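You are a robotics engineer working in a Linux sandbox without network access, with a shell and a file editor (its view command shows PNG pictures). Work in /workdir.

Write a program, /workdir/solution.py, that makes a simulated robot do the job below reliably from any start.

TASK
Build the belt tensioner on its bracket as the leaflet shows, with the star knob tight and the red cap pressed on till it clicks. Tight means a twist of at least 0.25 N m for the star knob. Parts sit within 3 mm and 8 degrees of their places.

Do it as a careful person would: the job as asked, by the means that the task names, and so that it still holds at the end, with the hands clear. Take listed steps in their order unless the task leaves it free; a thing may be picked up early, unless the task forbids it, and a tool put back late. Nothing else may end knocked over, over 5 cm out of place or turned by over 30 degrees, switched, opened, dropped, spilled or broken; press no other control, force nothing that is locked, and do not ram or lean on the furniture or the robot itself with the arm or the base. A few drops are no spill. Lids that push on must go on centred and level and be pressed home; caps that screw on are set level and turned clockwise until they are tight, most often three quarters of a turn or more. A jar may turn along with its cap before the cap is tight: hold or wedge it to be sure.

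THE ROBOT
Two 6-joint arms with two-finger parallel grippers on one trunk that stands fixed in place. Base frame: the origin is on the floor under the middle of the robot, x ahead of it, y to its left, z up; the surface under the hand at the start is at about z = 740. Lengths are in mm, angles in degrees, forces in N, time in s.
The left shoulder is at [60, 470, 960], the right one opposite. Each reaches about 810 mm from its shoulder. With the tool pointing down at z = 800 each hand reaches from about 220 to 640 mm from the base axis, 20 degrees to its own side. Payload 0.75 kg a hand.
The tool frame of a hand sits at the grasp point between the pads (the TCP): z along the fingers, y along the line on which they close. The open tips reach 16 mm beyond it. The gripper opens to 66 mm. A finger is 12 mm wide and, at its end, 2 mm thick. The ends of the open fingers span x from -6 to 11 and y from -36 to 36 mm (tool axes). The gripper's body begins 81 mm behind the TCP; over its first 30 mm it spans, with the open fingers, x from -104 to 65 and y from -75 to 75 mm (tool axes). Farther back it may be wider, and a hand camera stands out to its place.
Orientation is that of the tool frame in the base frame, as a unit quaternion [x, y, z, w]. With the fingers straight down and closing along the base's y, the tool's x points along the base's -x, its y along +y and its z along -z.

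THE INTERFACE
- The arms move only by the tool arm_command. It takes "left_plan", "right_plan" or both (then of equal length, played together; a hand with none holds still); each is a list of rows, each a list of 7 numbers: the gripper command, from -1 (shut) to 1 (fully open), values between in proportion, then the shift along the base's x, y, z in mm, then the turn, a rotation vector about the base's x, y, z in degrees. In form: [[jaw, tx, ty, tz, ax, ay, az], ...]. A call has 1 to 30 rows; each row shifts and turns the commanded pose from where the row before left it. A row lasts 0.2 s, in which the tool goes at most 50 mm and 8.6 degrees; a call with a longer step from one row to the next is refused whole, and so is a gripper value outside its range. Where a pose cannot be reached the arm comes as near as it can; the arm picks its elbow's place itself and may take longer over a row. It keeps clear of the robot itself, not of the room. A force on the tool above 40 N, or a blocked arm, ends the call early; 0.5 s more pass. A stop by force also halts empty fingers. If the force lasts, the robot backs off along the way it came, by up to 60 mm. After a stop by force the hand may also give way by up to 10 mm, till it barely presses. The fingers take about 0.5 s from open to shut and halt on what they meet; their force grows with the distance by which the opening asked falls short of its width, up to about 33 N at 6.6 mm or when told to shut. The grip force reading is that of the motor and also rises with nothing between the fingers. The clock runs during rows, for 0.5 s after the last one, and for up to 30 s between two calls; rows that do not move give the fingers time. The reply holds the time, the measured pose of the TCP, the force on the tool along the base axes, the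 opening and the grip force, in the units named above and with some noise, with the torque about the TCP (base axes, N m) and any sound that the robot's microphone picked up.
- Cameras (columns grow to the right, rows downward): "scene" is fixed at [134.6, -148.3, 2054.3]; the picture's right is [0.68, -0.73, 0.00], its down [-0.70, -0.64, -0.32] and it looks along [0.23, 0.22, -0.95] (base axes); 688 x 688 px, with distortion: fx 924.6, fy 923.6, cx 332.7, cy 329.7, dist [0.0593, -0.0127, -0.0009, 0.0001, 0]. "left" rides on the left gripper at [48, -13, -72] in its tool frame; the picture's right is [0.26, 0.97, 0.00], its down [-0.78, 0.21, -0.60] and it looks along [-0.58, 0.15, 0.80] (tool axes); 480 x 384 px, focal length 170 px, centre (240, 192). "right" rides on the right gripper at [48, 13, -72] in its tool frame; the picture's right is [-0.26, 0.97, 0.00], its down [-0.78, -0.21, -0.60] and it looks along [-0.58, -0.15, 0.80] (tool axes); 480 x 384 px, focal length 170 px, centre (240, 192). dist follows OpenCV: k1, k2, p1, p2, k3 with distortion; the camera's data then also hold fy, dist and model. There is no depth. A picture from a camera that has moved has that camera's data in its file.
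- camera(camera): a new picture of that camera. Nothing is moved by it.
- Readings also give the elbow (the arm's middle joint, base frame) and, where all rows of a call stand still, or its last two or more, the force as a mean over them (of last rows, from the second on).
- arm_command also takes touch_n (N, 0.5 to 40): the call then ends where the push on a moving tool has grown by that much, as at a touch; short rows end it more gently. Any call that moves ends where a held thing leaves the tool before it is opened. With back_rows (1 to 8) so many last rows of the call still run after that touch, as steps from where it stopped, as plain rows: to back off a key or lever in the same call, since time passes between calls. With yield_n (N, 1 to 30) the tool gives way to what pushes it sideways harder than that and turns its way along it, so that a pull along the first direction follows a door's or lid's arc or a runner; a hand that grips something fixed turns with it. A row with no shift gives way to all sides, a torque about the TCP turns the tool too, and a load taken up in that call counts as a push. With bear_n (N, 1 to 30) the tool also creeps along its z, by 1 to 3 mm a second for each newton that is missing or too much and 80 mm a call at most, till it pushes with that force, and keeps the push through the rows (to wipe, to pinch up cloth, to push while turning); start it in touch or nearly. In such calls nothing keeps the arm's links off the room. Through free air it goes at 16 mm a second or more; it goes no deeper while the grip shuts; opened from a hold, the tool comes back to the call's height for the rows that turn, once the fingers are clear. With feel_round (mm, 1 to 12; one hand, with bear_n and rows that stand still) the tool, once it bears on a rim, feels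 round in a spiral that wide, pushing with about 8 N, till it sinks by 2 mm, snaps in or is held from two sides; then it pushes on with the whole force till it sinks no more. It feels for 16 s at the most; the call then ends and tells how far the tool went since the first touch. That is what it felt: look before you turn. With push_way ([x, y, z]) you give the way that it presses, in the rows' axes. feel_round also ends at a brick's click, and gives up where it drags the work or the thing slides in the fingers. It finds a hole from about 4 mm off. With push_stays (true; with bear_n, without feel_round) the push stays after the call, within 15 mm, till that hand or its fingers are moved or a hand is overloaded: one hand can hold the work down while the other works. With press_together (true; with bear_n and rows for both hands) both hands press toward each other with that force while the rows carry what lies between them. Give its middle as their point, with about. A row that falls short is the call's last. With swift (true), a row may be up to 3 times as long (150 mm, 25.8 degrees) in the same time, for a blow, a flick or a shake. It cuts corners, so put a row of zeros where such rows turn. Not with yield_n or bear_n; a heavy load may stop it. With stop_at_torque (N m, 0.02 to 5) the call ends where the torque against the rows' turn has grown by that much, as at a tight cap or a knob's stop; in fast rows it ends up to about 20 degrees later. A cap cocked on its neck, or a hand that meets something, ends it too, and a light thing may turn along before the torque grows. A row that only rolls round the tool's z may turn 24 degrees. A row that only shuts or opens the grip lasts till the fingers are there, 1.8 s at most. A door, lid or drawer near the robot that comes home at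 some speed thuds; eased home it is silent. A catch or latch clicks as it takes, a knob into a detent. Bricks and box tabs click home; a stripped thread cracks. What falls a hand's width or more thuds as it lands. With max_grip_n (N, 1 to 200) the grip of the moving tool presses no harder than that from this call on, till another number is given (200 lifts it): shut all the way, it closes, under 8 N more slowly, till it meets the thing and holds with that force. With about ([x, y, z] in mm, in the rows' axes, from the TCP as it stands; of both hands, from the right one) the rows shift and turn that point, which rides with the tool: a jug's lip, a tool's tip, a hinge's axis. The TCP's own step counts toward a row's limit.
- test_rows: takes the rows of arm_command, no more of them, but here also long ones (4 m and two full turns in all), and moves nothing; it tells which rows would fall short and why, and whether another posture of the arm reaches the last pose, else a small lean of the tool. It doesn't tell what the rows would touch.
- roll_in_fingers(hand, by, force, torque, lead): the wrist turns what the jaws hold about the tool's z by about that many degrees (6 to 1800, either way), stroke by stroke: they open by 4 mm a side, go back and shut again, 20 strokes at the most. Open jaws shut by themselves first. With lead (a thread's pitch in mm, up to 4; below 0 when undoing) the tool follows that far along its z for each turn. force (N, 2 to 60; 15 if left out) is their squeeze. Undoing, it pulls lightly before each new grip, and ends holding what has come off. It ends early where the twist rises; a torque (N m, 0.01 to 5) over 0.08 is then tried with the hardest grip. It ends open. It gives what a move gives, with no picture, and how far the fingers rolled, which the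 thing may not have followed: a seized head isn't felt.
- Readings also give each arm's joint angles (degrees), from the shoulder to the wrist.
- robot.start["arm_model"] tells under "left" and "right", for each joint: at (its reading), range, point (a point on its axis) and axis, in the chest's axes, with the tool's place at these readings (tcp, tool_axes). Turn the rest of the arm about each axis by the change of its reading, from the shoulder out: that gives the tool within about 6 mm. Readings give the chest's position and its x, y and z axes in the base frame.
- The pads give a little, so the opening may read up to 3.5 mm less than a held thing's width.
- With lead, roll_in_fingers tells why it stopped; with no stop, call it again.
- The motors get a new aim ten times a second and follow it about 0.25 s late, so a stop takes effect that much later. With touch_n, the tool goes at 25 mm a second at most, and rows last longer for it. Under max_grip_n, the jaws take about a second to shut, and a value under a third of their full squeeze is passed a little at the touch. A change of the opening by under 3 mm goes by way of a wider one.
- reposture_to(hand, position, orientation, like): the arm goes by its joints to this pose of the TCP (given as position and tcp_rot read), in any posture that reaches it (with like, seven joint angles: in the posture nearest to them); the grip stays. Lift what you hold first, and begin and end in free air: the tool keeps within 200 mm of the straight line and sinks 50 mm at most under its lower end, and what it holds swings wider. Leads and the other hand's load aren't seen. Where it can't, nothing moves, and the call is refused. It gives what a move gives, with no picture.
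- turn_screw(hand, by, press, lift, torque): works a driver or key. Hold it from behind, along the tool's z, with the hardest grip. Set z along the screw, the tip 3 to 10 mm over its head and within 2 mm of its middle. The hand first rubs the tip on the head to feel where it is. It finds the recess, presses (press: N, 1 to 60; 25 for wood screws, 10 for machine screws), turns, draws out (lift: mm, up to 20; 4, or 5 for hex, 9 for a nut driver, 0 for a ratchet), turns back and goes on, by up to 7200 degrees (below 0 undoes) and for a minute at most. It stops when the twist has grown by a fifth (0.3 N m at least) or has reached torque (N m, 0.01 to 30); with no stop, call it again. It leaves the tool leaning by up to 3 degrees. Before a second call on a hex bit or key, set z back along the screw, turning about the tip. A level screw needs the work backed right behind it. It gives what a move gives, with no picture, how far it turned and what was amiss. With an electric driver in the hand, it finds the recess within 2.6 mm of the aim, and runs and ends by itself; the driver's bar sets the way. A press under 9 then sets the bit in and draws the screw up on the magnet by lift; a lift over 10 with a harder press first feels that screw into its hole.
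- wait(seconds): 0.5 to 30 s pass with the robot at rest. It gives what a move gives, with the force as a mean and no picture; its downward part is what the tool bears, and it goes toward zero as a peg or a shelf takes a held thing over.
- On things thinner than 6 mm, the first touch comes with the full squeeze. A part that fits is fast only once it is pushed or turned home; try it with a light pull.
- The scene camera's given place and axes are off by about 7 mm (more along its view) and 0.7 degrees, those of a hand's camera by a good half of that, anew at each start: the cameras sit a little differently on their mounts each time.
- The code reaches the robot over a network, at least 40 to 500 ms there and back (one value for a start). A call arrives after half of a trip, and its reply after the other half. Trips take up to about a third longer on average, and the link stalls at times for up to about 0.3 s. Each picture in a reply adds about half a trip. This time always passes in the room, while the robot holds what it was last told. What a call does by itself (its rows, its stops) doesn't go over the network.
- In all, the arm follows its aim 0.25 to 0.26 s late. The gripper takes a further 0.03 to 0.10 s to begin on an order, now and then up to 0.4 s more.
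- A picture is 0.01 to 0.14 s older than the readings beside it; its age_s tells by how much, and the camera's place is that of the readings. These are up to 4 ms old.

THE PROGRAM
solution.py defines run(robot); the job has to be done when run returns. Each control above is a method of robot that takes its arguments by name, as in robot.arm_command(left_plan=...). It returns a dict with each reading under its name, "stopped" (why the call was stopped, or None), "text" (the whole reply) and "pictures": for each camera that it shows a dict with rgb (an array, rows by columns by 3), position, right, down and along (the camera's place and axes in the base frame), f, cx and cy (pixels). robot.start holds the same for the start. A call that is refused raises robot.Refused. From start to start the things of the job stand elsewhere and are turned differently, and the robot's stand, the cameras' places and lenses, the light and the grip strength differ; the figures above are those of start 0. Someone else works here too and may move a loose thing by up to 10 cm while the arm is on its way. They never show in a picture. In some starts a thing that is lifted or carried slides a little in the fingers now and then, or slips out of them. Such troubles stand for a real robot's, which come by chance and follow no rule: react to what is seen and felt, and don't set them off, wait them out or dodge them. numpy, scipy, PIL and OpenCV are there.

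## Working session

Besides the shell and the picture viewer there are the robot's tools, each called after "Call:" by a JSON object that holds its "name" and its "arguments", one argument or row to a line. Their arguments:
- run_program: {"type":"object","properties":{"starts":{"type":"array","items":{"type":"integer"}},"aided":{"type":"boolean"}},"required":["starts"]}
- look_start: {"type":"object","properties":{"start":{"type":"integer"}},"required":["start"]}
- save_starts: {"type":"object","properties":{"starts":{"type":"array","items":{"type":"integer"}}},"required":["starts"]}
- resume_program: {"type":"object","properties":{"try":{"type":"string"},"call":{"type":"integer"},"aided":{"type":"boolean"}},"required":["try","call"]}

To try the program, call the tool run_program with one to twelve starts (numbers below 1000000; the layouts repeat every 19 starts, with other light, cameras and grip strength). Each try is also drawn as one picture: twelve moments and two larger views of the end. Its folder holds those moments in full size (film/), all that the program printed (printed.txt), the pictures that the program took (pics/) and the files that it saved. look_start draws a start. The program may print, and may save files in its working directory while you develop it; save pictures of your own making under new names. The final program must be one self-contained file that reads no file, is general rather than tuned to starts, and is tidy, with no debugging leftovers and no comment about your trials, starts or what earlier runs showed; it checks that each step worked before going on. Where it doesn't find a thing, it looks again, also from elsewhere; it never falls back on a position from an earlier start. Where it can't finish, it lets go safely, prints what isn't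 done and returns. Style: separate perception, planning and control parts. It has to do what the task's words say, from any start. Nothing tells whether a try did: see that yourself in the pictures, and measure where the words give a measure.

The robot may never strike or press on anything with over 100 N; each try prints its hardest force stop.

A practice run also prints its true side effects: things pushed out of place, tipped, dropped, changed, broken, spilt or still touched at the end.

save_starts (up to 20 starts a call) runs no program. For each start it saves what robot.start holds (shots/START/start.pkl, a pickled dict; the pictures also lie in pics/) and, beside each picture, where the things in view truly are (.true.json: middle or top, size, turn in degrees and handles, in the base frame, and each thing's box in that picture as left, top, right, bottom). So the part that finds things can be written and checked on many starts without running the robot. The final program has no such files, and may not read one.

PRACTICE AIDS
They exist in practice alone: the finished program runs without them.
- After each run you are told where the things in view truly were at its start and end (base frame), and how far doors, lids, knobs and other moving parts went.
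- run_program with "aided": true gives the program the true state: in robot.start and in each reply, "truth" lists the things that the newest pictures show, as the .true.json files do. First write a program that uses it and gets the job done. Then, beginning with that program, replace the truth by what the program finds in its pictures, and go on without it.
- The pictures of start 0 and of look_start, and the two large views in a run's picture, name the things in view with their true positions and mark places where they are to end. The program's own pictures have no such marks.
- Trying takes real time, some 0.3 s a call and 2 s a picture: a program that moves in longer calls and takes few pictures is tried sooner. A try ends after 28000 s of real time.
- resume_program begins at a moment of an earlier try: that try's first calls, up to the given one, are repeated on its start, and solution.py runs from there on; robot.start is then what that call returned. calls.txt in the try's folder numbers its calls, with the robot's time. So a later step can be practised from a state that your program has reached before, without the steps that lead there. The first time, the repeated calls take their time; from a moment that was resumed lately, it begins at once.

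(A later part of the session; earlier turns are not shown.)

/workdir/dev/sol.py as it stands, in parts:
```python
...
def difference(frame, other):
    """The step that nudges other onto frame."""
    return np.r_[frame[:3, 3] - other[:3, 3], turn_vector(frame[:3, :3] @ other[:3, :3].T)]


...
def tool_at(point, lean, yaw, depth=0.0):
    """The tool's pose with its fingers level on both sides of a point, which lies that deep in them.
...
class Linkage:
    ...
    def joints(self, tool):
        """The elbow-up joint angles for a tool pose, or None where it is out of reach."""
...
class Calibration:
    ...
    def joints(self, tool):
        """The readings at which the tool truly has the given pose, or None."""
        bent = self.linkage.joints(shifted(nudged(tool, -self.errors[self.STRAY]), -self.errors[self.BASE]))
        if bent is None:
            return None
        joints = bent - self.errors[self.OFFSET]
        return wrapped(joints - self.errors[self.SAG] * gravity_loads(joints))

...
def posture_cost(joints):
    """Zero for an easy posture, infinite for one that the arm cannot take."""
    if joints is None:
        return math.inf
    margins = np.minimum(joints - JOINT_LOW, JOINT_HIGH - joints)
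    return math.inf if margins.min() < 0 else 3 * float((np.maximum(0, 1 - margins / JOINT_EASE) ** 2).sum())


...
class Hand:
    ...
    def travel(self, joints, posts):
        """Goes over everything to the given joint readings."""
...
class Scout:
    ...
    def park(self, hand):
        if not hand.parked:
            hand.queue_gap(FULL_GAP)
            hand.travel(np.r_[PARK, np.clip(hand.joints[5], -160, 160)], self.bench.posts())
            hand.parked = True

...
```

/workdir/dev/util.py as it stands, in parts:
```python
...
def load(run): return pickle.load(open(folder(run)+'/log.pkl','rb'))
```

```bash
cd /workdir && cat src/85_carry.py src/90_job.py; cat dev/hook.py dev/build.py dev/ed.py dev/util.py dev/replay.py dev/show.py dev/p.sh dev/ev.sh dev/test_plan.py dev/test_scene.py
```

```text
# =====================================================================================
# The job: taking, carrying and putting down
# =====================================================================================


class Porter:
    """Brings loose parts into a hand."""

    def __init__(self, scout):
        self.scout, self.hands, self.bench = scout, scout.hands, scout.bench
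        self.last_seen = {}

    def check_hold(self, hand, sight):
        """Measures how the part really lies in the fingers."""
        part = hand.held
        part.frame = sight.tool @ hand.first_hold
        closing, upright = sight.tool[:3, 1], part.frame[:3, 2]
        axes = np.c_[np.cross(closing, upright), closing, upright]
        spread = linalg.block_diag(axes * (4.0, 1.0, 1.5), axes * (0.7, 2.0, 0.01 if part.kind.round else 4.0))
        frame = sight.measure(part, LIFTED_EDGES_OF, spread, 16)
        note('hold', fits(), hand.gap, None if frame is None else difference(frame, part.frame).reshape(2, 3) @ axes)
        if frame is None:
            raise Trouble(f"the {part.kind.name} does not lie right in the fingers")
        hand.hold, part.frame = inverse(sight.tool) @ frame, frame

    def close_on(self, part, grip):
        """Comes down round a part and takes it."""
        hand, tool = grip.hand, grip.tool(part.frame)
        hand.queue_gap(grip.handle.opening)
        if grip.handle.floor:
            hand.settle(tool, 1.6, 10.0)
        else:
            hand.settle(shifted(tool, 2.5 * UP), 1.8, 10.0)
            hand.push([shifted(tool, -2.0 * UP)], 4.0)
        note('at grip', difference(hand.tool, tool))
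        hand.pressing = True
        hand.queue_gap(0.0, 2)
        hand.send()
        note('closed', hand.gap, ROBOT.last[hand.name + '_gripper_force'], difference(hand.tool, tool))
        if abs(hand.gap + 1.0 - grip.handle.width) > 4.5:
            raise Trouble(f"the fingers missed the {part.kind.name}")
        hold = inverse(hand.tool) @ part.frame
        hold[1, 3] -= apply(hold, (grip.handle.at, 0.0, grip.handle.floor))[1]
        hand.held, hand.grip, hand.hold, hand.first_hold = part, grip, hold, hold

    def pick(self, part, grip):
        """Lifts a part off the bench; tells whether it still lay where it was."""
        hand, was = grip.hand, part.middle
        above = (AXLE_TOP - COLLAR_TOP if grip.handle is AXLE_HANDLE else part.kind.height) - grip.handle.floor + 14
        hand.travel(hand.calibration.joints(shifted(grip.tool(part.frame), above * UP)), self.bench.posts())
        if not grip.blind and not (self.scout.locate(hand.look(), part, 12) and apart(part.middle, was) < 5):
            return False
        self.close_on(part, grip)
        self.bench.loose.remove(part)
        hand.queue_slack()
        hand.queue_rise(24.0)
        hand.send()
        if not grip.blind and grip.handle is not AXLE_HANDLE:
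            self.check_hold(hand, hand.look())
        return True

    def release(self, hand, rise):
        """Lets go without a jerk and draws the fingers up."""
        hand.held = None
        hand.queue_slack()
        hand.queue_gap(min(FULL_GAP, hand.gap + 17.0), 2)
        hand.queue_rise(rise)
        hand.queue_gap(FULL_GAP, 1)
        hand.send()

    def put_down(self, hand, spot):
        part, tool = hand.held, spot @ inverse(hand.hold)
        hand.travel(hand.calibration.joints(shifted(tool, 19.0 * UP)), self.bench.posts())
        hand.settle(shifted(tool, 6.0 * UP), 3.0, 8.0)
        hand.push([shifted(tool, -3.5 * UP)], 4.0)
        note('put down', part.position)
        self.release(hand, 40.0)
        part.frame = levelled(part.frame, BENCH)
        self.bench.loose.insert(0, part)

    def plan(self, part, step):
        """The next carry, with its hand calibrated and free to work; or None."""
        while True:
            transfer = plan_transfer(self.hands, self.bench, part, step)
            hand = transfer.grip.hand if transfer else min(self.hands, key=lambda hand: hand.distance(part.middle))
            note('plan', step.kind.name, hand.name, transfer and (transfer.grip.lean, transfer.grip.yaw, transfer.goal[:3, 3], round(transfer.cost, 2)))
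            if hand.calibrated:
                return hand, transfer
            self.scout.engage(hand)

    def approach(self, part, step):
        """Takes a close look at a part, if possible from above the grip that is to take it."""
        hand, transfer = self.plan(part, step)
        if not transfer or transfer.grip.blind or transfer.grip.handle is AXLE_HANDLE:
            return hand, self.scout.look_at(hand, part.middle, 85.0)
        self.scout.engage(hand)
        hand.queue_gap(FULL_GAP)
        hand.travel(hand.calibration.joints(shifted(transfer.grip.tool(part.frame), LOOK_HEIGHT * UP)),
                    self.bench.posts())
        return hand, hand.look()

    def fetch(self, step):
        """Gets the step's part into a hand that can mount it; gives the hand and the part's goal."""
        kind = step.kind
        for _ in range(8):
            last = self.last_seen.get(step)
            if not self.scout.search(lambda: self.bench.known(kind), last and last.middle):
                raise Trouble(f"no {kind.name} is to be seen")
            part = self.last_seen[step] = self.bench.known(kind)[0]
            hand, sight = self.approach(part, step)
            if not self.scout.locate(sight, part, 40):
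                continue
            taker, transfer = self.plan(part, step)
            if not transfer:
                self.bench.loose = []
                raise Trouble(f"no hand can take the {kind.name} where it lies")
            if taker is hand and self.pick(part, transfer.grip):
                if transfer.mounts:
                    return hand, transfer.goal
                self.put_down(hand, transfer.goal)
        raise Trouble(f"the {kind.name} could not be taken")
# =====================================================================================
# The job: mounting the parts
# =====================================================================================

TIGHT = 0.25  # N m
MOST_TURN = 2700.0  # well beyond the length of the knob's thread
MOST_PUSH = 24.0  # how far the command may lie beyond a cap that has not clicked yet
ATTEMPTS = 6


def clicked(sounds):
    """Whether the cap was heard to click home, and not to come off again."""
    return [sound for sound in sounds if sound in ("snap", "click", "pop")][-1:] in (["snap"], ["click"])


class Job:
    def __init__(self, robot):
        self.robot, self.bench = robot, Bench()
        self.hands = [Hand(robot, name) for name in ("left", "right")]
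        self.scout = Scout(robot, self.hands, self.bench)
        self.porter = Porter(self.scout)

    def take_aim(self, hand, step, goal):
        """Measures the held part and its post in one picture; gives the part's goal anew."""
        sight, mounted = hand.look(), self.bench.mounted
        sight.gauge_bracket(self.bench.bracket, hulls_of(mounted + [hand.held]))
        note('bracket', fits(), difference(sight.tool @ hand.hold, hand.held.frame)[:3])
        self.porter.check_hold(hand, sight)
        if step.on_axle:
            self.gauge_arm(sight, mounted[2:] + [hand.held])
        return pose(self.bench.place_of(step)[:3, 3], goal[:3, :3])

    def gauge_arm(self, sight, hiding):
        arm = self.bench.mounted[1]
        frame = sight.measure(arm, EDGES_OF, (0.5, 0.5, 0.2, 0.1, 0.1, 0.7), hiding=hulls_of(hiding))
        note('arm', fits(), None if frame is None else difference(frame, arm.frame))
        if frame is not None:
            arm.frame = levelled(frame, arm.position[2])

    def lower(self, hand, goal, entry, floor):
        """Lets the held part down its post, wiggling it where it sticks; tells whether it got down."""
        part = hand.held
        level = shifted(hand.tool, np.r_[goal[:2, 3], 0.0] - part.position)
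        steer, stalls, height = 0.4 * (part.position[:2] - goal[:2, 3]), 0, part.position[2]
        for count in range(30):
            before, off = part.position[2], apart(goal[:3, 3], part.position)
            if before < floor + 1.2 + min(3.0, 1.5 * stalls) or stalls > 5:
                break
            aiming = count < 4 and before > entry + 2.5 and off > 1.0 and not stalls
            stride = 3.0 if aiming else 14.0 if before < entry - 5 and not stalls else 8.0
            centre = np.r_[steer, max(before - stride, floor - 4.5) - 0.5 * stalls]
            wiggle = [rot_z(angle)[:, 0] * (0.4 + 0.4 * stalls) for angle in range(0, 360, 60) if stalls]
            for aside in wiggle:
                hand.queue_lines([shifted(level, centre + aside)], 3.0)
            hand.push([shifted(level, centre)], 3.0)
            steer = np.clip(steer + 0.5 * (goal[:2, 3] - part.position[:2]), -4.0, 4.0)
            stalls = stalls + 1 if height - part.position[2] < 1.0 and not aiming else 0
            height = min(height, part.position[2])
            note('down', centre[2] - floor, part.position - np.r_[goal[:2, 3], floor], hand.force)
        return part.position[2] < floor + 5.0

    def start_thread(self, hand, goal):
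        """Turns the knob on the stud's end; tells whether it then holds against a light pull."""
        turned = [nudged(hand.tool, np.r_[-5.0 * UP, -angle * UP], goal[:3, 3])
                  for angle in np.linspace(0.0, CATCH_TURN, 7)]
        hand.push(turned, 6.0)
        before = hand.tool
        hand.push([shifted(before, 9.0 * UP)], 3.0)
        note('pull', hand.tool[2, 3] - before[2, 3], hand.force)
        return hand.tool[2, 3] - before[2, 3] < 4.5

    def press_till_click(self, hand):
        """Pushes down ever harder; tells whether the cap was heard to click."""
        start = hand.tool
        for push in np.arange(6.0, MOST_PUSH + 1, 3.0):
            if clicked(hand.sounds) or not hand.push([shifted(start, -push * UP)], 3.0):
                break
            note('press', push, hand.tool[:3, 3] - start[:3, 3], hand.force)
        return clicked(hand.sounds)

    def seat(self, hand, step, goal):
        """Brings the held part down its post and lets go of it."""
        part = hand.held
        floor = BENCH + {KNOB: STUD_TOP - 0.5, CAP: step.seat + 1.5}.get(step.kind, step.seat + step.fall)

        def tool_over(height):
            return shifted(goal, (step.entry + height - step.seat) * UP) @ inverse(hand.hold)

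        hand.travel(hand.calibration.joints(tool_over(19.0)), self.bench.posts())
        goal = self.take_aim(hand, step, goal)
        for _ in range(3):
            hand.settle(tool_over(7.0), 4.0, 6.0)
            goal, hand.sounds = self.take_aim(hand, step, goal), []
            note('off', difference(part.frame, goal))
            snapshot('aligned')
            if self.lower(hand, goal, BENCH + step.entry, floor) and (step.kind is not KNOB
                                                                      or self.start_thread(hand, goal)):
                break
            hand.queue_slack()
            hand.queue_rise(BENCH + step.entry + 9 - part.position[2])
            hand.send()
        else:
            raise Trouble(f"the {step.kind.name} does not go on")
        if step.kind is CAP:
            self.press_till_click(hand)
        self.porter.release(hand, max(step.entry + BENCH - floor, step.kind.height) - hand.grip.handle.floor + 12)
        part.frame = levelled(pose(goal[:3, 3], part.frame[:3, :3]), goal[2, 3])
        return part

    def tighten(self, knob):
        """Turns the knob down stroke by stroke, till the twist stays well above that of running free."""
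        grips = plan_stroke([hand for hand in self.hands if hand.calibrated], knob, self.bench.posts(knob))
        if not grips:
            raise Trouble("no hand can turn the star knob")
        hand, turned, twists, tight = grips[0].hand, 0.0, [], 0
        note('stroke', hand.name, grips[0].lean, len(grips))
        self.scout.engage(hand)
        posts = np.vstack([self.bench.posts(knob), (*knob.position[:2], KNOB.radius, BENCH + STUD_TOP + KNOB.height)])
        hand.travel(hand.calibration.joints(shifted(grips[0].tool(knob.frame), 30.0 * UP)), posts)
        hand.look().gauge_bracket(self.bench.bracket, hulls_of(self.bench.mounted + [knob]))
        note('bracket', fits())
        while tight < 3 and turned < MOST_TURN:
            proud = max(0.0, BENCH + STUD_TOP - 0.5 - THREAD_PITCH * turned / 360 - knob.position[2])
            deeper = min(4.0, max(0.0, turned - 1900.0) / 100)
            tools = [shifted(grip.tool(knob.frame), (proud - deeper) * UP) for grip in grips]
            hand.queue_slack()
            hand.queue_gap(KNOB.handle.width + 15.0, 2)
            if turned:
                hand.queue_lines(tools[::-1])
            hand.settle(tools[0], 2.5, 10.0, 2)
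            hand.queue_gap(0.0, 2)
            free = float(np.median(twists[:5])) if twists else 0.05
            piece = len(tools) if turned + 10 * len(tools) < 1400 and twists[-1:] < [free + 0.13] else 3
            for first in range(1, len(tools), piece):
                hand.push(tools[first:first + piece], ROW_SHIFT)
                turned += 10 * len(tools[first:first + piece])
                twists.append(hand.twist(knob.position))
                note('turned', turned, twists[-1], hand.gap, hand.force, difference(hand.tool, tools[:first + piece][-1]))
                if hand.gap < KNOB.handle.width - 7:
                    raise Trouble("the star knob is not on the stud")
                tight += twists[-1] > min(free, 0.1) + TIGHT
                if tight == 3:
                    break
        self.porter.release(hand, 30.0)
        return tight == 3

    def standing_proud(self, part, step):
        """How far a part that has been let go stands above its seat, or None if it is not on its post."""
        hand = min(self.hands, key=lambda hand: hand.parked)
        post = cylinder_points(0.0, 0.0, POST_RADIUS, step.entry - step.seat - step.kind.height)
        hiding = [part.position + step.kind.height * UP + post] * int(post[-1, 2] > 0)
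        spread = (0.6, 0.6, 8.0, 5.0 if step.kind is ARM else 1.0, 1.0, 0.01 if step.kind.round else 10.0)
        turns = [yaw * UP for yaw in ((-15, 0, 15, 30) if step.kind is KNOB else (0,))]
        for height, short in ((60.0, 90.0), (50.0, 50.0)):
            sight = self.scout.look_at(hand, part.middle, step.entry + height, short)
            sight.gauge_bracket(self.bench.bracket, hulls_of(self.bench.mounted + [part]))
            frame = sight.measure(part, MOUNTED_EDGES_OF, spread, 8, turns, hiding)
            note('seated', fits(2), None if frame is None else difference(frame, part.frame), truth_of(part.kind.name))
            if frame is not None:
                return frame[2, 3] - part.position[2]
        return None

    def mount(self, step):
        hand, goal = self.porter.fetch(step)
        part = self.seat(hand, step, goal)
        if step.kind is KNOB:
            snapshot('tighten')
            note('tight', self.tighten(part))
        self.standing_proud(part, step)
        self.bench.mount(part)

    def make_safe(self):
        """Ends every push, puts down what is held and lifts the hands."""
        for hand in self.hands:
            if not hand.parked:
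                hand.rows = []
                hand.queue_slack()
                if not hand.held:
                    hand.queue_gap(min(FULL_GAP, hand.gap + 17.0), 2)
                hand.queue_rise(20.0)
                hand.send()
                spot = hand.held and plan_set_down(hand, self.bench.posts())
                if spot is not None:
                    self.porter.put_down(hand, spot)

    def run(self):
        self.scout.search(self.bench.complete)
        for step in STEPS[len(self.bench.mounted):]:
            for _ in range(3):
                snapshot(step.kind.name)
                try:
                    self.mount(step)
                    break
                except Trouble as trouble:
                    print(f"Trouble: {trouble}.")
                    snapshot('trouble')
                    self.make_safe()
            else:
                break
        for hand in self.hands:
            self.scout.park(hand)
# ---- development hook
import pickle, io, base64, time, traceback, zlib
np.set_printoptions(linewidth=200, suppress=True, precision=2)
LOG = []; FITS = []
class ROBOT: n = 0; truth = None; t0 = 0
class Proxy:
    def __init__(s, r): s.r = r; s.start = r.start; s.Refused = r.Refused; s.n = globals().get('FIRST_CALL', 0); s.t0 = time.time(); s.truth = None; s.last = r.start
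    def __getattr__(s, name):
        def call(**k):
            o = getattr(s.r, name)(**k); s.n += 1
            H = {h.name: dict(command=h.command.copy(), aim=h.aim.copy(), drag=h.lag.drag.copy(), sizes=h.lag.sizes.copy(), pressing=h.pressing, errors=h.calibration.errors.copy()) for h in JOB.hands} if 'JOB' in globals() else {}
            LOG.append((s.n, name, k, o, H))
            if 'truth' in o: s.truth = o['truth']
            if 'left_position' in o: s.last = o
            ex = {a: b for a, b in o.items() if not a.startswith(('left_', 'right_', 'chest', 'text', 'truth', 'pict', 'time_s', 'taken')) and 'allow' not in a and 'so far' not in a and b is not None}
            if ex: print('  !', s.n, name, ex)
            return o
        return call
class _P(pickle.Pickler):
    def persistent_id(s, o):
        if isinstance(o, Proxy): return ('robot', '')
        if isinstance(o, Kind): return ('kind', o.name)
        if o is AXLE_HANDLE: return ('class', 'AXLE_HANDLE')
        if isinstance(o, type) and o.__module__ == Kind.__module__ and globals().get(o.__name__) is o: return ('class', o.__name__)
class _U(pickle.Unpickler):
    def persistent_load(s, p):
        return ROBOT if p[0] == 'robot' else globals()[p[1]] if p[0] == 'class' else [k for k in EDGES_OF if k.name == p[1]][0]
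def freeze(o):
    f = io.BytesIO(); _P(f).dump(o); return f.getvalue()
def thaw(b): return _U(io.BytesIO(b)).load()
SNAPS = {}
def snapshot(tag):
    SNAPS[ROBOT.n] = freeze(JOB); print(f'== call {ROBOT.n} real {time.time() - ROBOT.t0:.0f}s: {tag}')
def note(*a): print(f'[{ROBOT.n}]', *[round(x, 2) if isinstance(x, float) else x.ravel() if isinstance(x, np.ndarray) else x for x in a])
def fits(n=1): return ' '.join(f"{f['matched']}/{f['shown']}" for f in FITS[-n:])
def listing(parts): return [(p.kind.name.split()[-1], p.middle[:2].round()) for p in parts]
def truth_of(name):
    return [(t['centre'], t['foot_top_z'], t['yaw'], t['tilt']) for t in (ROBOT.truth or []) if t['name'] == name]
_refine = EdgeFit.refine
def _logged(s, *a, **k):
    _refine(s, *a, **k); tr = s._trace(s.unknowns, s.hidden); off, ok = tr.search(2) if len(tr.points) else (np.zeros(0), np.zeros(0, bool)); c = s.view(s.unknowns)
    FITS.append(dict(n=ROBOT.n, model=s.model.__name__, pixels=tr.pixels, off=off, ok=ok, matched=s.matched, shown=s.shown, hidden=np.packbits(s.hidden), view=c.frame, focal=c.focal, centre=c.centre, camera=s.picture.camera.frame, sd=np.sqrt(np.diag(s.covariance))))
    return s
EdgeFit.refine = _logged
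def run(robot):
    global ROBOT, JOB
    ROBOT = Proxy(robot); LOG.append((ROBOT.n, 'start', {}, robot.start, {}))
    try:
        JOB = thaw(zlib.decompress(base64.b64decode(STATE))) if 'STATE' in globals() else Job(ROBOT)
        globals().get('experiment', Job.run)(JOB)
    except Exception:
        traceback.print_exc(file=__import__('sys').stdout)
    finally:
        snapshot('end'); pickle.dump(dict(log=LOG, fits=FITS, snaps=SNAPS), open('log.pkl', 'wb'))
    if globals().get('QUIET', True): print(' ' * 3000)
"""build.py [--final] [--resume RUN CALL] [extra files]"""
import glob,sys,re,pickle,base64,zlib
def source(): return '\n\n'.join(open(f).read() for f in sorted(glob.glob('/workdir/src/*.py')))
if __name__=='__main__':
    s=source(); a=sys.argv[1:]; hook=open('/workdir/dev/hook.py').read()
    open('/workdir/dev/sol.py','w').write(s+'\n\n'+hook)
    if a[:1]==['--final']:
        s=''.join(l for l in s.splitlines(True) if not re.match(r'\s*(note|snapshot)\(',l))
    else:
        s+='\n\n'+hook
        if a[:1]==['--resume']:
            sys.path.insert(0,'/workdir/dev'); from util import folder; run=folder(a[1]); n=int(a[2]); a=a[3:]
            s+=f'\nFIRST_CALL = {n}\nSTATE = {base64.b64encode(zlib.compress(pickle.load(open(run+"/log.pkl","rb"))["snaps"][n]))!r}\n'
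        for extra in a: s+='\n\n'+open(extra).read()
    compile(s,'solution.py','exec'); open('/workdir/solution.py','w').write(s)
def sub(f,*pairs):
    import glob
    f=glob.glob('/workdir/src/%s*'%f)[0] if f[0].isdigit() else f
    s=open(f).read()
    for a,b in zip(pairs[::2],pairs[1::2]):
        assert a in s,a
        s=s.replace(a,b)
    open(f,'w').write(s)
def between(f,a,b,new):
    import glob
    f=glob.glob('/workdir/src/%s*'%f)[0] if f[0].isdigit() else f
    s=open(f).read(); i=s.index(a); j=s.index(b,i) if b else len(s)
    open(f,'w').write(s[:i]+new+s[j:])
import numpy as np, cv2, pickle, json
def proj(p,P):
    P=np.asarray(P,float)-p['position']
    x=P@p['right'];y=P@p['down'];z=P@p['along']; x=x/z;y=y/z
    if 'dist' in p:
        k1,k2,p1,p2,k3=p['dist']; r=x*x+y*y; g=1+k1*r+k2*r*r+k3*r**3
        x,y=x*g+2*p1*x*y+p2*(r+2*x*x),y*g+p1*(r+2*y*y)+2*p2*x*y
    return np.stack([p['f']*x+p['cx'],p.get('fy',p['f'])*y+p['cy']],-1)
def ortho(p,z,x0,x1,y0,y1,s=1):
    X,Y=np.meshgrid(np.arange(x1,x0,-s),np.arange(y1,y0,-s),indexing='ij')
    uv=proj(p,np.stack([X,Y,X*0+z],-1)).astype(np.float32)
    return cv2.remap(p['rgb'],uv[...,0],uv[...,1],cv2.INTER_CUBIC)
def truth(i):
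    T={}
    for j in ([i,19] if i%19==0 else [i]):
      for c in ['scene','left','right']:
        for t in json.load(open(f'/workdir/shots/{j%19 if j!=19 else 19}/pics/000_{c}.true.json'))['things']:
            T[(t['name'],tuple(t['centre']))]=t
    return list(T.values())
def grid(ims,n):
    ims=list(ims)
    while len(ims)%n: ims.append(np.zeros_like(ims[0]))
    return np.vstack([np.hstack(ims[i:i+n]) for i in range(0,len(ims),n)])
def folder(run):
    import glob
    r,_,s=str(run).partition('_'); return glob.glob(f'/workdir/runs/{int(r):03d}_start{s or "*"}')[0]
def load(run): return pickle.load(open(folder(run)+'/log.pkl','rb'))
"""helpers to rebuild Sights from a run's log"""
import sys; sys.path.insert(0,'/workdir/dev')
import sol
from sol import *
from util import *
class Fake:
    def __init__(s,start): s.start=start
    def camera(s,camera): return s.reply
def sights(L,calls,hand=None):
    r=Fake(L['log'][0][3]); by={l[0]:l for l in L['log']}; out=[]
    for n in calls:
        name=by[n][2]['camera']; hand=hand or Hand(r,name); hand.robot=r
        hand._read([l for l in L['log'] if l[0]<n and 'left_position' in l[3]][-1][3]); r.reply=by[n][3]; out.append(hand.look())
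    return hand,out
def sight(L,n):
    hand,(s,)=sights(L,[n]); l=[l for l in L['log'] if l[0]>=n][:2][-1]
    hand.calibration.errors=l[4][hand.name]['errors'].copy(); s._place_camera(); return s
def job_at(L,n):
    return thaw(L['snaps'][max(k for k in L['snaps'] if k<=n)])
"""show.py RUN [calls...] [z=3] [half=70] [n=4] [raw=1]: pictures with fit overlays"""
import sys,glob; sys.path.insert(0,'/workdir/dev')
from util import *
opt=dict(z=3,half=75,n=4,raw=0,cx=240,cy=170); items=[]; run=None
for a in sys.argv[1:]:
    if '=' in a: k,v=a.split('='); opt[k]=int(v)
    elif run is None or a[0]=='r': run=a.lstrip('r')
    else: items.append((run,int(a)))
Ls={}; ims=[]; z=opt['z']; h=opt['half']
for run,n in items:
    if run not in Ls: Ls[run]=load(run)
    L=Ls[run]; o=[l for l in L['log'] if l[0]==n][0][3]; rgb=list(o['pictures'].values())[0]['rgb']
    im=cv2.resize(rgb[:,:,::-1],None,fx=z,fy=z,interpolation=cv2.INTER_CUBIC); txt=f'{run}:{n}'
    for f in L['fits']:
        if f['n']!=n: continue
        txt+=f" {f['model'][:3]} {f['matched']}/{f['shown']}"
        if opt['raw']: continue
        for p,o,k in zip(f['pixels'],f['off'],f['ok']): cv2.circle(im,tuple(int(v) for v in np.round((p+.5)*z-.5)),1,(255,0,255) if k and abs(o)<.8 else (0,0,255) if k else (0,255,255),-1)
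    if h: im=im[max(0,opt['cy']-h)*z:(opt['cy']+h)*z,max(0,opt['cx']-h)*z:(opt['cx']+h)*z].copy()
    cv2.putText(im,txt,(3,14),0,.5,(0,0,0),3);cv2.putText(im,txt,(3,14),0,.5,(0,255,255)); ims.append(im)
cv2.imwrite('view/a.png',grid(ims,min(opt['n'],len(ims))))
#!/bin/bash
# p.sh RUN[_startN] [width]: print log compactly
r=${1%%_*}; s=${1#*_}; [ "$s" = "$1" ] && s='*'
cat /workdir/runs/$(printf %03d $r)_start$s/printed.txt | sed 's/array//g; s/np.float64//g; s/  */ /g; s/\[ /[/g; s/ \]/]/g' | cut -c1-${2:-170} | grep -v '^ *$' | grep -v '^ [~^]'
#!/bin/bash
# ev.sh RUN : the notable events of all starts of a run
for d in /workdir/runs/$(printf %03d $1)_start*; do s=${d##*start}; echo "--- $s $(/workdir/dev/p.sh $1_$s | grep ': end' | cut -c4-)"
/workdir/dev/p.sh $1_$s 400 | sed 's/ \[(\[.*//' | grep "Trouble\|Error\|^ !\|None$\|None \[\]\|searched\|tight False\|Not done\|EVENT" | grep -v "\] arm \|{'heard': 'snap'}" | cut -c1-${2:-150} | head -${3:-14}; done
import sys,time; sys.path.insert(0,'/workdir/dev')
import sol
from sol import *
from util import *
class R: pass
KN={k.name:k for k in EDGES_OF}
for i in map(int,sys.argv[1:]):
    r=R(); r.start=pickle.load(open(f'shots/{i}/start.pkl','rb')); job=Job(r)
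    pic=Picture(r.start['pictures']['scene']); v=PlanView(pic,pic.cover([],0)); b=v.bracket()
    if b is None: print(i,'no bracket'); continue
    P=v.parts(b); T=truth(i)
    for t in T:
        F=pose(t['centre'][:2]+[740],rot_z(t['yaw'])); k=KN[t['name']]
        job.bench.loose.append(Part(k,F@pose((-44.5 if k is ARM else 0,0,0))))
    d=np.median([p.position-q.position for p in P for q in job.bench.loose if q.kind is p.kind and length(p.position-q.position)<50],axis=0)
    job.bench.bracket=shifted(b,-d); job.bench.leaflet=[np.array(p)-(*d[:2],0,0) for p in v.leaflet()]; print(len(job.bench.leaflet),end=' '); print(i,job.bench.bracket[:3,3],end=' ')
    for step in STEPS:
        c=[p for p in job.bench.loose if p.kind is step.kind]; G=job.bench.place_of(step)
        if not c: job.bench.mounted.append(Part(step.kind,G)); continue
        p=c[0]; print('|',step.kind.name.split()[-1][:3],end=' ')
        for n in range(3):
            t=time.time(); tr=plan_transfer(job.hands,job.bench,p,step); t=time.time()-t
            if tr is None: print('NONE',end=' '); break
            for h in job.hands: h.parked=h is not tr.grip.hand
            print(f'{tr.grip.hand.name[0]}{tr.grip.lean}{"@%d"%tr.grip.handle.at if step.kind is ARM else ""}:{tr.cost:.1f}'+(f'({t:.0f}s)' if t>2 else ''),end=' '); p.frame=tr.goal
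            if tr.goal[2,3]>741: break
        p.frame=G; job.bench.loose.remove(p); job.bench.mounted.append(p)
    print()
import sys,time; sys.path.insert(0,'/workdir/dev')
from sol import *
from util import *
ims=[]
for i in range(20):
    o=pickle.load(open(f'shots/{i}/start.pkl','rb')); t=time.time(); v=PlanView(Picture(o['pictures']['scene'])); b=v.bracket()
    P=v.parts(b if b is not None else pose((0,0,0))); T=truth(i); vis=[x for x in json.load(open(f'shots/{i}/pics/000_scene.true.json'))['things'] if 'box' in x]
    s=''; used=[]
    for p in P:
        m=[x for x in T if x['name']==p.kind.name and length(p.middle[:2]-x['centre'][:2])<35]
        if m: used.append(m[0]['centre']); s+=' %s%s'%(p.kind.name.split()[-1][:3],np.round(p.middle[:2]-m[0]['centre'][:2]).astype(int).tolist())+('y%d'%wrapped(heading(p.frame[:3,0])-m[0]['yaw']) if p.kind is ARM else '')
        else: s+=' FALSE:%s%s'%(p.kind.name,np.round(p.middle[:2]))
    print(i,None if b is None else np.round(b[:2,3]),s.replace(', ',','),'MISS',[x['name'].split()[-1] for x in vis if x['centre'] not in used],'%.1f'%(time.time()-t))
    im=np.zeros(v.red.shape+(3,),np.uint8)
    for m,c in((v.green,(0,120,0)),(v.grey,(128,128,128)),(v.white,(255,255,255)),(v.red,(0,0,255)),(v.gold,(0,200,255)),(v.blue,(255,0,0))): im[m]=c
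    ims.append(cv2.resize(im[::-1,::-1],None,fx=.45,fy=.45,interpolation=cv2.INTER_AREA))
cv2.imwrite('view/a.png',grid(ims,4))
```

```bash
cd /workdir && dev/p.sh 29_42 220 | head -50; dev/p.sh 29_41 220 | grep -B3 -A3 "body" | head -40; cat dev/probe_lib.py | head -60
```

```text
[3] overview [515. -9.38] [('bush', ([302., 223.])), ('cap', ([660., -177.])), ('spacer', ([380., -107.])), ('knob', ([456., 196.])), ('washer', ([608., 302.])), ('bearing', ([368., -198.])), ('arm', ([462., 60.])), ('be
== call 3 real 16s: flanged bush
[3] plan flanged bush left (27, 192, ([515. , -9.38, 750.]), (0.72))
[11] calibrate left 74/76 76/76 76/76 53/54 231/242 236/236 242/242 155/162 [0.18 0.11 -0.39 -2.84 0.09 0.86 0. 0.44 0.06 0. 0.41 0. -4.85 5.13 4.02 -0.53 0.19 -0.43 2.8 0.16 0.39 -11.68 -7.95 0.45]
[11] plan flanged bush left (27, 192, ([515. , -9.38, 750.]), (0.43))
[13] locate flanged bush 87/89 [301.55 222.9 740.] [-4.96 -4.39 0.24 -0.08 -0.02 0.] [([303.0, 228.0, 750.0], [740.0, 759.0], -19.0, 0)]
[13] plan flanged bush left (27, 192, ([515. , -9.38, 750.]), (0.43))
 ! 14 arm_command {'left hand out of reach, approached as far as the arm can': "row 3 (row 3: the arm would meet the robot's body; short by 13.0 mm and 0.0 degrees)"}
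[15] locate flanged bush 85/88 [296.59 218.51 740.24] [-0.27 -0. 0.39 -0.11 0.01 -0.] [([303.0, 228.0, 750.0], [740.0, 759.0], -19.0, 0)]
 ! 16 arm_command {'left hand out of reach, approached as far as the arm can': "row 1 (row 1: the arm would meet the robot's body; short by 6.0 mm and 1.0 degrees)"}
[16] at grip [-5.23 2.95 32.16 1.34 0.81 -1.48]
[17] closed 0.2 26.1 [-5.13 2.85 32.26 1.37 0.81 -1.59]
Trouble: the fingers missed the flanged bush.
== call 17 real 76s: trouble
== call 18 real 83s: flanged bush
[18] plan flanged bush left (27, 192, ([515. , -9.38, 750.]), (0.43))
[20] locate flanged bush 83/87 [296.32 218.51 740.63] [0.31 0.15 0.06 -0.07 0.01 -0.] [([303.0, 228.0, 750.0], [740.0, 759.0], -19.0, 0)]
[20] plan flanged bush left (27, 192, ([515. , -9.38, 750.]), (0.43))
 ! 21 arm_command {'left hand out of reach, approached as far as the arm can': "row 3 (row 3: the arm would meet the robot's body; short by 13.0 mm and 0.0 degrees)"}
[22] locate flanged bush 85/88 [296.62 218.66 740.69] [-0.36 0.03 0.02 -0.08 -0.02 -0.] [([303.0, 228.0, 750.0], [740.0, 759.0], -19.0, 0)]
 ! 23 arm_command {'left hand out of reach, approached as far as the arm can': "row 1 (row 1: the arm would meet the robot's body; short by 4.0 mm and 1.0 degrees)"}
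[23] at grip [-0.37 2.68 33.4 0.16 0.3 -0.12]
[24] closed 0.0 25.7 [-0.85 2.99 32.99 0.23 0.42 0.02]
Trouble: the fingers missed the flanged bush.
== call 24 real 100s: trouble
== call 25 real 102s: flanged bush
[25] plan flanged bush left (27, 192, ([515. , -9.38, 750.]), (0.43))
[27] locate flanged bush 83/88 [296.26 218.68 740.7] [0.36 0.02 -0.01 -0.08 0.01 0.] [([303.0, 228.0, 750.0], [740.0, 759.0], -19.0, 0)]
[27] plan flanged bush left (27, 192, ([515. , -9.38, 750.]), (0.43))
 ! 28 arm_command {'left hand out of reach, approached as far as the arm can': "row 3 (row 3: the arm would meet the robot's body; short by 5.0 mm and 0.0 degrees)"}
[29] locate flanged bush 81/86 [296.62 218.7 740.7] [-0.11 0.04 0.16 -0.1 -0.04 -0.] [([303.0, 228.0, 750.0], [740.0, 759.0], -19.0, 0)]
 ! 30 arm_command {'left hand out of reach, approached as far as the arm can': "row 1 (row 1: the arm would meet the robot's body; short by 6.0 mm and 1.0 degrees)"}
[30] at grip [0.99 -2.4 33.81 -0.55 -0.19 -0.36]
[31] closed 0.1 25.3 [0.98 -2.3 33.71 -0.55 -0.18 -0.37]
Trouble: the fingers missed the flanged bush.
== call 31 real 120s: trouble
== call 33 real 131s: end
[207] plan sealed bearing right (27, 144, ([524.29, -84.88, 779.5]), (0.24))
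[210] locate sealed bearing 124/124 [270.62 -181.88 740.] [0.43 -0.96 -0.23 0. -0. 0.] [([389.0, -412.0, 745.0], [740.0, 750.0], 61.0, 0), ([268.0, -195.0, 745.0], [740.0, 750.0], -43.0, 0)]
[210] plan sealed bearing right (27, 144, ([524.29, -84.88, 779.5]), (0.24))
 ! 211 arm_command {'right hand out of reach, approached as far as the arm can': "row 2 (row 2: the arm would meet the robot's body; short by 5.0 mm and 0.0 degrees)"}
[212] locate sealed bearing 124/124 [271.06 -182.83 739.77] [0.03 -0.02 -0.3 -0. -0. 0.] [([389.0, -412.0, 745.0], [740.0, 750.0], 61.0, 0), ([268.0, -195.0, 745.0], [740.0, 750.0], -43.0, 0)]
 ! 213 arm_command {'right hand out of reach, approached as far as the arm can': "row 1 (row 1: the arm would meet the robot's body; short by 6.0 mm and 1.0 degrees)"}
[213] at grip [-0.43 -0.76 38.83 -0.2 0.02 -0.26]
[214] closed 0.0 26.1 [-0.47 -0.69 38.8 -0.06 0.12 -0.21]
Trouble: the fingers missed the sealed bearing.
--
[215] plan sealed bearing right (27, 144, ([524.29, -84.88, 779.5]), (0.24))
[217] locate sealed bearing 124/124 [271.09 -182.86 739.47] [0.27 -0.22 0.08 0.01 -0. -0.] [([389.0, -412.0, 745.0], [740.0, 750.0], 61.0, 0), ([268.0, -195.0, 745.0], [740.0, 750.0], -43.0, 0)]
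[217] plan sealed bearing right (27, 144, ([524.29, -84.88, 779.5]), (0.24))
 ! 218 arm_command {'right hand out of reach, approached as far as the arm can': "row 3 (row 3: the arm would meet the robot's body; short by 13.0 mm and 0.0 degrees)"}
[219] locate sealed bearing 124/124 [271.36 -183.08 739.55] [-0.45 0.35 -0.15 -0. -0.01 0.] [([389.0, -412.0, 745.0], [740.0, 750.0], 61.0, 0), ([268.0, -195.0, 745.0], [740.0, 750.0], -43.0, 0)]
 ! 220 arm_command {'right hand out of reach, approached as far as the arm can': "row 1 (row 1: the arm would meet the robot's body; short by 6.0 mm and 1.0 degrees)"}
[220] at grip [1. 0.53 38.75 0.31 0.08 0.]
[221] closed 0.0 25.6 [1.05 -0.15 38.97 0.22 -0.07 -0.3]
Trouble: the fingers missed the sealed bearing.
--
[222] plan sealed bearing right (27, 144, ([524.29, -84.88, 779.5]), (0.24))
[224] locate sealed bearing 124/124 [270.92 -182.73 739.4] [0.16 -0.2 -0.18 -0. -0.01 0.] [([389.0, -412.0, 745.0], [740.0, 750.0], 61.0, 0), ([268.0, -195.0, 745.0], [740.0, 750.0], -43.0, 0)]
[224] plan sealed bearing right (27, 144, ([524.29, -84.88, 779.5]), (0.24))
 ! 225 arm_command {'right hand out of reach, approached as far as the arm can': "row 3 (row 3: the arm would meet the robot's body; short by 14.0 mm and 0.0 degrees)"}
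[226] locate sealed bearing 124/124 [271.07 -182.92 739.23] [-0.09 0.14 0.18 0.01 -0. -0.] [([389.0, -412.0, 745.0], [740.0, 750.0], 61.0, 0), ([268.0, -195.0, 745.0], [740.0, 750.0], -43.0, 0)]
 ! 227 arm_command {'right hand out of reach, approached as far as the arm can': "row 1 (row 1: the arm would meet the robot's body; short by 5.0 mm and 1.0 degrees)"}
[227] at grip [0.33 0.53 39.5 0.25 -0.34 0.08]
[228] closed 0.1 26.2 [0.35 0.58 39.49 0.17 -0.2 0.04]
Trouble: the fingers missed the sealed bearing.
import numpy as np, pickle, time
from scipy.spatial.transform import Rotation as Rot
def Rz(a): c,s=np.cos(np.radians(a)),np.sin(np.radians(a)); return np.array([[c,-s,0],[s,c,0],[0,0,1]])
def Ry(a): c,s=np.cos(np.radians(a)),np.sin(np.radians(a)); return np.array([[c,0,s],[0,1,0],[-s,0,c]])
def Rx(a): c,s=np.cos(np.radians(a)),np.sin(np.radians(a)); return np.array([[1,0,0],[0,c,-s],[0,s,c]])
SH={'left':np.array([60,470,960.]),'right':np.array([60,-470,960.])}; SG={'left':-1,'right':1}
LO=np.array([-175,-104,2,-175,-105,-175.]);HI=np.array([175,70,178,175,126,175.])
def fk(h,q):
    s=SG[h]; A=Rz(s*q[0]); F=A@Ry(q[1]+q[2]); R=F@Rz(s*q[3])@Ry(q[4])@Rz(s*q[5])
    return SH[h]+A@Ry(q[1])@[59.55,0,300]+F[:,2]*300+R[:,2]*199.7,R
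def ik(h,p,R):
    s=SG[h]; w=np.array(p)-R[:,2]*199.7-SH[h]; a=np.degrees(np.arctan2(w[1],w[0])); r=np.hypot(w[0],w[1]); d=np.linalg.norm(w); L=np.hypot(59.55,300); off=np.degrees(np.arctan2(59.55,300))
    c=(d*d-L*L-9e4)/(600*L)
    if abs(c)>1: return None
    e=np.arccos(c); up=np.degrees(np.arctan2(r,w[2])-np.arctan2(300*np.sin(e),L+300*c))
    q2=up-off; q4=np.degrees(e)+off; M=(Rz(a)@Ry(q2+q4)).T@R
    return np.array([s*a,q2,q4,s*np.degrees(np.arctan2(M[1,2],M[0,2])),np.degrees(np.arccos(np.clip(M[2,2],-1,1))),s*np.degrees(np.arctan2(M[2,1],-M[2,0]))])
def lean(h,p,tilt,off=0,roll=0):
    a=np.degrees(np.arctan2(p[1]-SH[h][1],p[0]-SH[h][0]))
    return Rz(a+off)@Ry(180-tilt)@Rz(roll)
class B:
    def __init__(s,robot):
        s.r=robot; s.last=robot.start; s.log=[('start','',{},robot.start,None)]; s.jaw={'left':1.,'right':1.}
        s.cmd={h:s.pose(h) for h in SH}
    def pose(s,h):
        return np.array(s.last[h+'_position']),Rot.from_quat(s.last[h+'_tcp_rot']).as_matrix()
    def q(s,h): return ik(h,*s.pose(h))
    def call(s,name,tag='',**k):
        t=time.time(); o=getattr(s.r,name)(**k)
        if 'left_position' in o: s.last=o
        s.log.append((name,tag,k,{**s.last,**o},dict(s.cmd)))
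        s.dt=time.time()-t
        ex={a:b for a,b in o.items() if not a.startswith(('left_','right_','chest','text','truth','pict','time_s','taken')) and 'allow' not in a and b is not None}
        if ex: print('  !',name,ex)
        return o
    def send(s,h,poses,hold=0,tag='',**k):
        rows=[]; p0,R0=s.cmd[h]
        for p,R in poses:
            rows.append([s.jaw[h],*(p-p0),*Rot.from_matrix(R@R0.T).as_rotvec(degrees=True)]); p0,R0=p,R
        rows+=[[s.jaw[h],0,0,0,0,0,0]]*hold
        s.cmd[h]=(p0,R0)
        while rows:
            o=s.call('arm_command',tag,**{h+'_plan':[list(map(float,r)) for r in rows[:30]]},**k); rows=rows[30:]
        return o
    def goq(s,h,q,hold=0,**k):
        q=np.array(q,float); assert (q>LO+1.5).all() and (q<HI-1.5).all(),q
        q0=ik(h,*s.cmd[h]); n=1
        while True:
            P=[fk(h,q0+(q-q0)*t) for t in np.linspace(0,1,n+1)]
            if all(np.linalg.norm(a[0]-b[0])<45 and Rot.from_matrix(a[1]@b[1].T).magnitude()<np.radians(8.3) for a,b in zip(P,P[1:])): break
            n+=1
        o=s.send(h,P[1:],hold,**k)
        print(h,'q',np.round(q,1),'dq',np.round(s.q(h)-q,2),'dp',np.round(s.pose(h)[0]-P[-1][0],1),'F',o[h+'_force'],o[h+'_moment'],'t',o['time_s'],'dt %.1f'%s.dt)
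        return o
    def go(s,h,p,R,**k): return s.goq(h,ik(h,p,R),**k)
    def pic(s,c,tag=''): return s.call('camera',tag,camera=c)['pictures'][c]
    def save(s,name='log.pkl'):
        pickle.dump(s.log,open(name,'wb'))
```

View /workdir/start0/pics/000_scene.png

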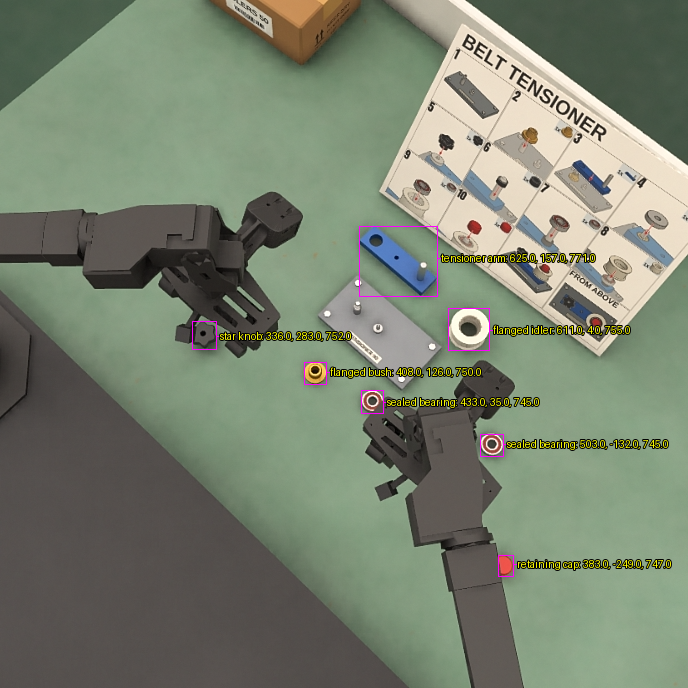

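```bash
cd /workdir && cat > dev/x4.py <<'EOF'
def experiment(job):
    hand = job.hands[0]
    job.scout.park(job.hands[1])
    rng = np.random.default_rng(0)
    out = []
    for yaw0 in (0, 100, -100, 180):
        for lean in (27, 0, -27, 40, -45, 15):
            if yaw0 == 180 and lean > 20: continue
            if yaw0 == 0 and lean < -30: continue
            tool = tool_at(np.array([340.0, 150.0, 880.0]), lean, yaw0)
            j = hand.linkage.joints(tool)
            if j is None or posture_cost(j) == math.inf: print('skip', yaw0, lean, j); continue
            try: hand.travel(j, np.zeros((0, 4)))
            except Trouble as t: print(t); continue
            for k in range(8):
                x, y = rng.uniform(215, 310), rng.uniform(20, 300)
                yaw = yaw0 + rng.uniform(-25, 25)
                start = hand.linkage.tool(hand.command)
                poses = [tool_at(np.array([x, y, z]), lean, yaw) for z in np.r_[880, np.arange(850.0, 735, -4)]]
                rows = []
                for p in poses:
                    rows.append([1.0, *difference(p, start).tolist()]); start = p
                o = job.robot.r.test_rows(left_plan=rows)
                out.append((x, y, lean, yaw, poses, o['text']))
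                print(round(x), round(y), lean, round(yaw), o['text'][:260].replace('\n', ' '))
    pickle.dump(out, open('probe.pkl', 'wb'))
EOF
python3 dev/build.py dev/x4.py
```

```text
(no output)
```

Call:
{"name": "run_program", "arguments": {
  "starts": [0],
  "aided": true
}}

```text
start 0: the program ran to its end; ended at 117 s after 190 calls; force stops 0; side effects: none; picture: runs/030_start0/film.png
truly, at the start (base frame, mm): flanged bush middle [408.0, 126.0, 750.0], turned 137.0 degrees; tensioner arm middle [625.0, 157.0, 771.0], turned -90.0 degrees; axle spacer middle [456.0, -21.0, 745.0], turned -93.0 degrees; sealed bearing middle [433.0, 35.0, 745.0], turned -161.0 degrees; flanged idler middle [611.0, 4.0, 755.0], turned -109.0 degrees; sealed bearing middle [503.0, -132.0, 745.0], turned 87.0 degrees; star knob middle [336.0, 283.0, 752.0], turned 171.0 degrees; retaining cap middle [383.0, -249.0, 747.0], turned 125.0 degrees
truly, at the end (base frame, mm): flanged bush middle [408.0, 126.0, 750.0], turned 137.0 degrees; tensioner arm middle [625.0, 157.0, 771.0], turned -90.0 degrees; clamp washer middle [480.0, 419.0, 744.0], turned 0.0 degrees; axle spacer middle [456.0, -21.0, 745.0], turned -93.0 degrees; sealed bearing middle [433.0, 35.0, 745.0], turned -161.0 degrees; flanged idler middle [611.0, 4.0, 755.0], turned -109.0 degrees; sealed bearing middle [503.0, -132.0, 745.0], turned 87.0 degrees; star knob middle [336.0, 283.0, 752.0], turned 171.0 degrees; retaining cap middle [383.0, -249.0, 747.0], turned 125.0 degrees
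```

```bash
cd /workdir && dev/p.sh 30_0 330 | head -14; python3 - <<'EOF'
import pickle
o=pickle.load(open('runs/030_start0/probe.pkl','rb'))
print(len(o)); print(o[0][5]); 
for k in o:
    if 'body' in k[5]: print(k[5]); break
EOF
```

```text
276 96 27 -23 left hand would fall short: row 19, 20, 21, 22, 23, 24, 25, 26, 27, 28, 29, 30 (row 19: the arm would meet the robot's body; short by 6.0 mm and 0.0 degrees; no clear posture reaches the last pose from here; it does with the tool turned by [12.0, 28.0, 0.0] de
217 248 27 21 left hand would fall short: row 11, 12, 13, 14, 15, 16, 17, 18, 19, 20, 21, 22, 23, 24, 25, 26, 27, 28, 29, 30 (row 11: the arm would meet the robot's body; short by 6.0 mm and 0.0 degrees; no clear posture reaches the last pose from here)
273 224 27 2 left hand would fall short: row 19, 20, 21, 22, 23, 24, 25, 26, 27, 28, 29, 30 (row 19: the arm would meet the robot's body; short by 6.0 mm and 0.0 degrees; no clear posture reaches the last pose from here; it does with the tool turned by [-1.0, 30.0, 0.0] de
304 248 27 -25 left hand would fall short: row 19, 20, 21, 22, 23, 24, 25, 26, 27, 28, 29, 30 (row 19: the arm would meet the robot's body; short by 6.0 mm and 0.0 degrees; no clear posture reaches the last pose from here; it does with the tool turned by [-8.0, 27.0, -10.0] 
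296 29 27 11 left hand would fall short: row 19, 20, 21, 22, 23, 24, 25, 26, 27, 28, 29, 30 (row 19: the arm would meet the robot's body; short by 6.0 mm and 0.0 degrees; no clear posture reaches the last pose from here; it does with the tool turned by [-6.0, 29.0, 0.0] de
232 262 27 2 left hand would fall short: row 17, 18, 19, 20, 21, 22, 23, 24, 25, 26, 27, 28, 29, 30 (row 17: the arm would meet the robot's body; short by 5.0 mm and 0.0 degrees; no clear posture reaches the last pose from here; it does with the tool turned by [-1.0, 30.0,
243 138 27 -24 left hand would fall short: row 16, 17, 18, 19, 20, 21, 22, 23, 24, 25, 26, 27, 28, 29, 30 (row 16: the arm would meet the robot's body; short by 5.0 mm and 0.0 degrees; no clear posture reaches the last pose from here; it does with the tool turned by [12.0, 2
227 208 27 7 left hand would fall short: row 15, 16, 17, 18, 19, 20, 21, 22, 23, 24, 25, 26, 27, 28, 29, 30 (row 15: the arm would meet the robot's body; short by 5.0 mm and 0.0 degrees; no clear posture reaches the last pose from here; it does with the tool turned by [-4.
273 127 0 25 every row is in reach
308 212 0 8 every row is in reach
280 129 0 -18 every row is in reach
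284 167 0 -9 every row is in reach
261 269 0 22 every row is in reach
249 180 0 -9 every row is in reach
168
left hand would fall short: row 19, 20, 21, 22, 23, 24, 25, 26, 27, 28, 29, 30 (row 19: the arm would meet the robot's body; short by 6.0 mm and 0.0 degrees; no clear posture reaches the last pose from here; it does with the tool turned by [12.0, 28.0, 0.0] degrees about the base axes)
left hand would fall short: row 19, 20, 21, 22, 23, 24, 25, 26, 27, 28, 29, 30 (row 19: the arm would meet the robot's body; short by 6.0 mm and 0.0 degrees; no clear posture reaches the last pose from here; it does with the tool turned by [12.0, 28.0, 0.0] degrees about the base axes)
```

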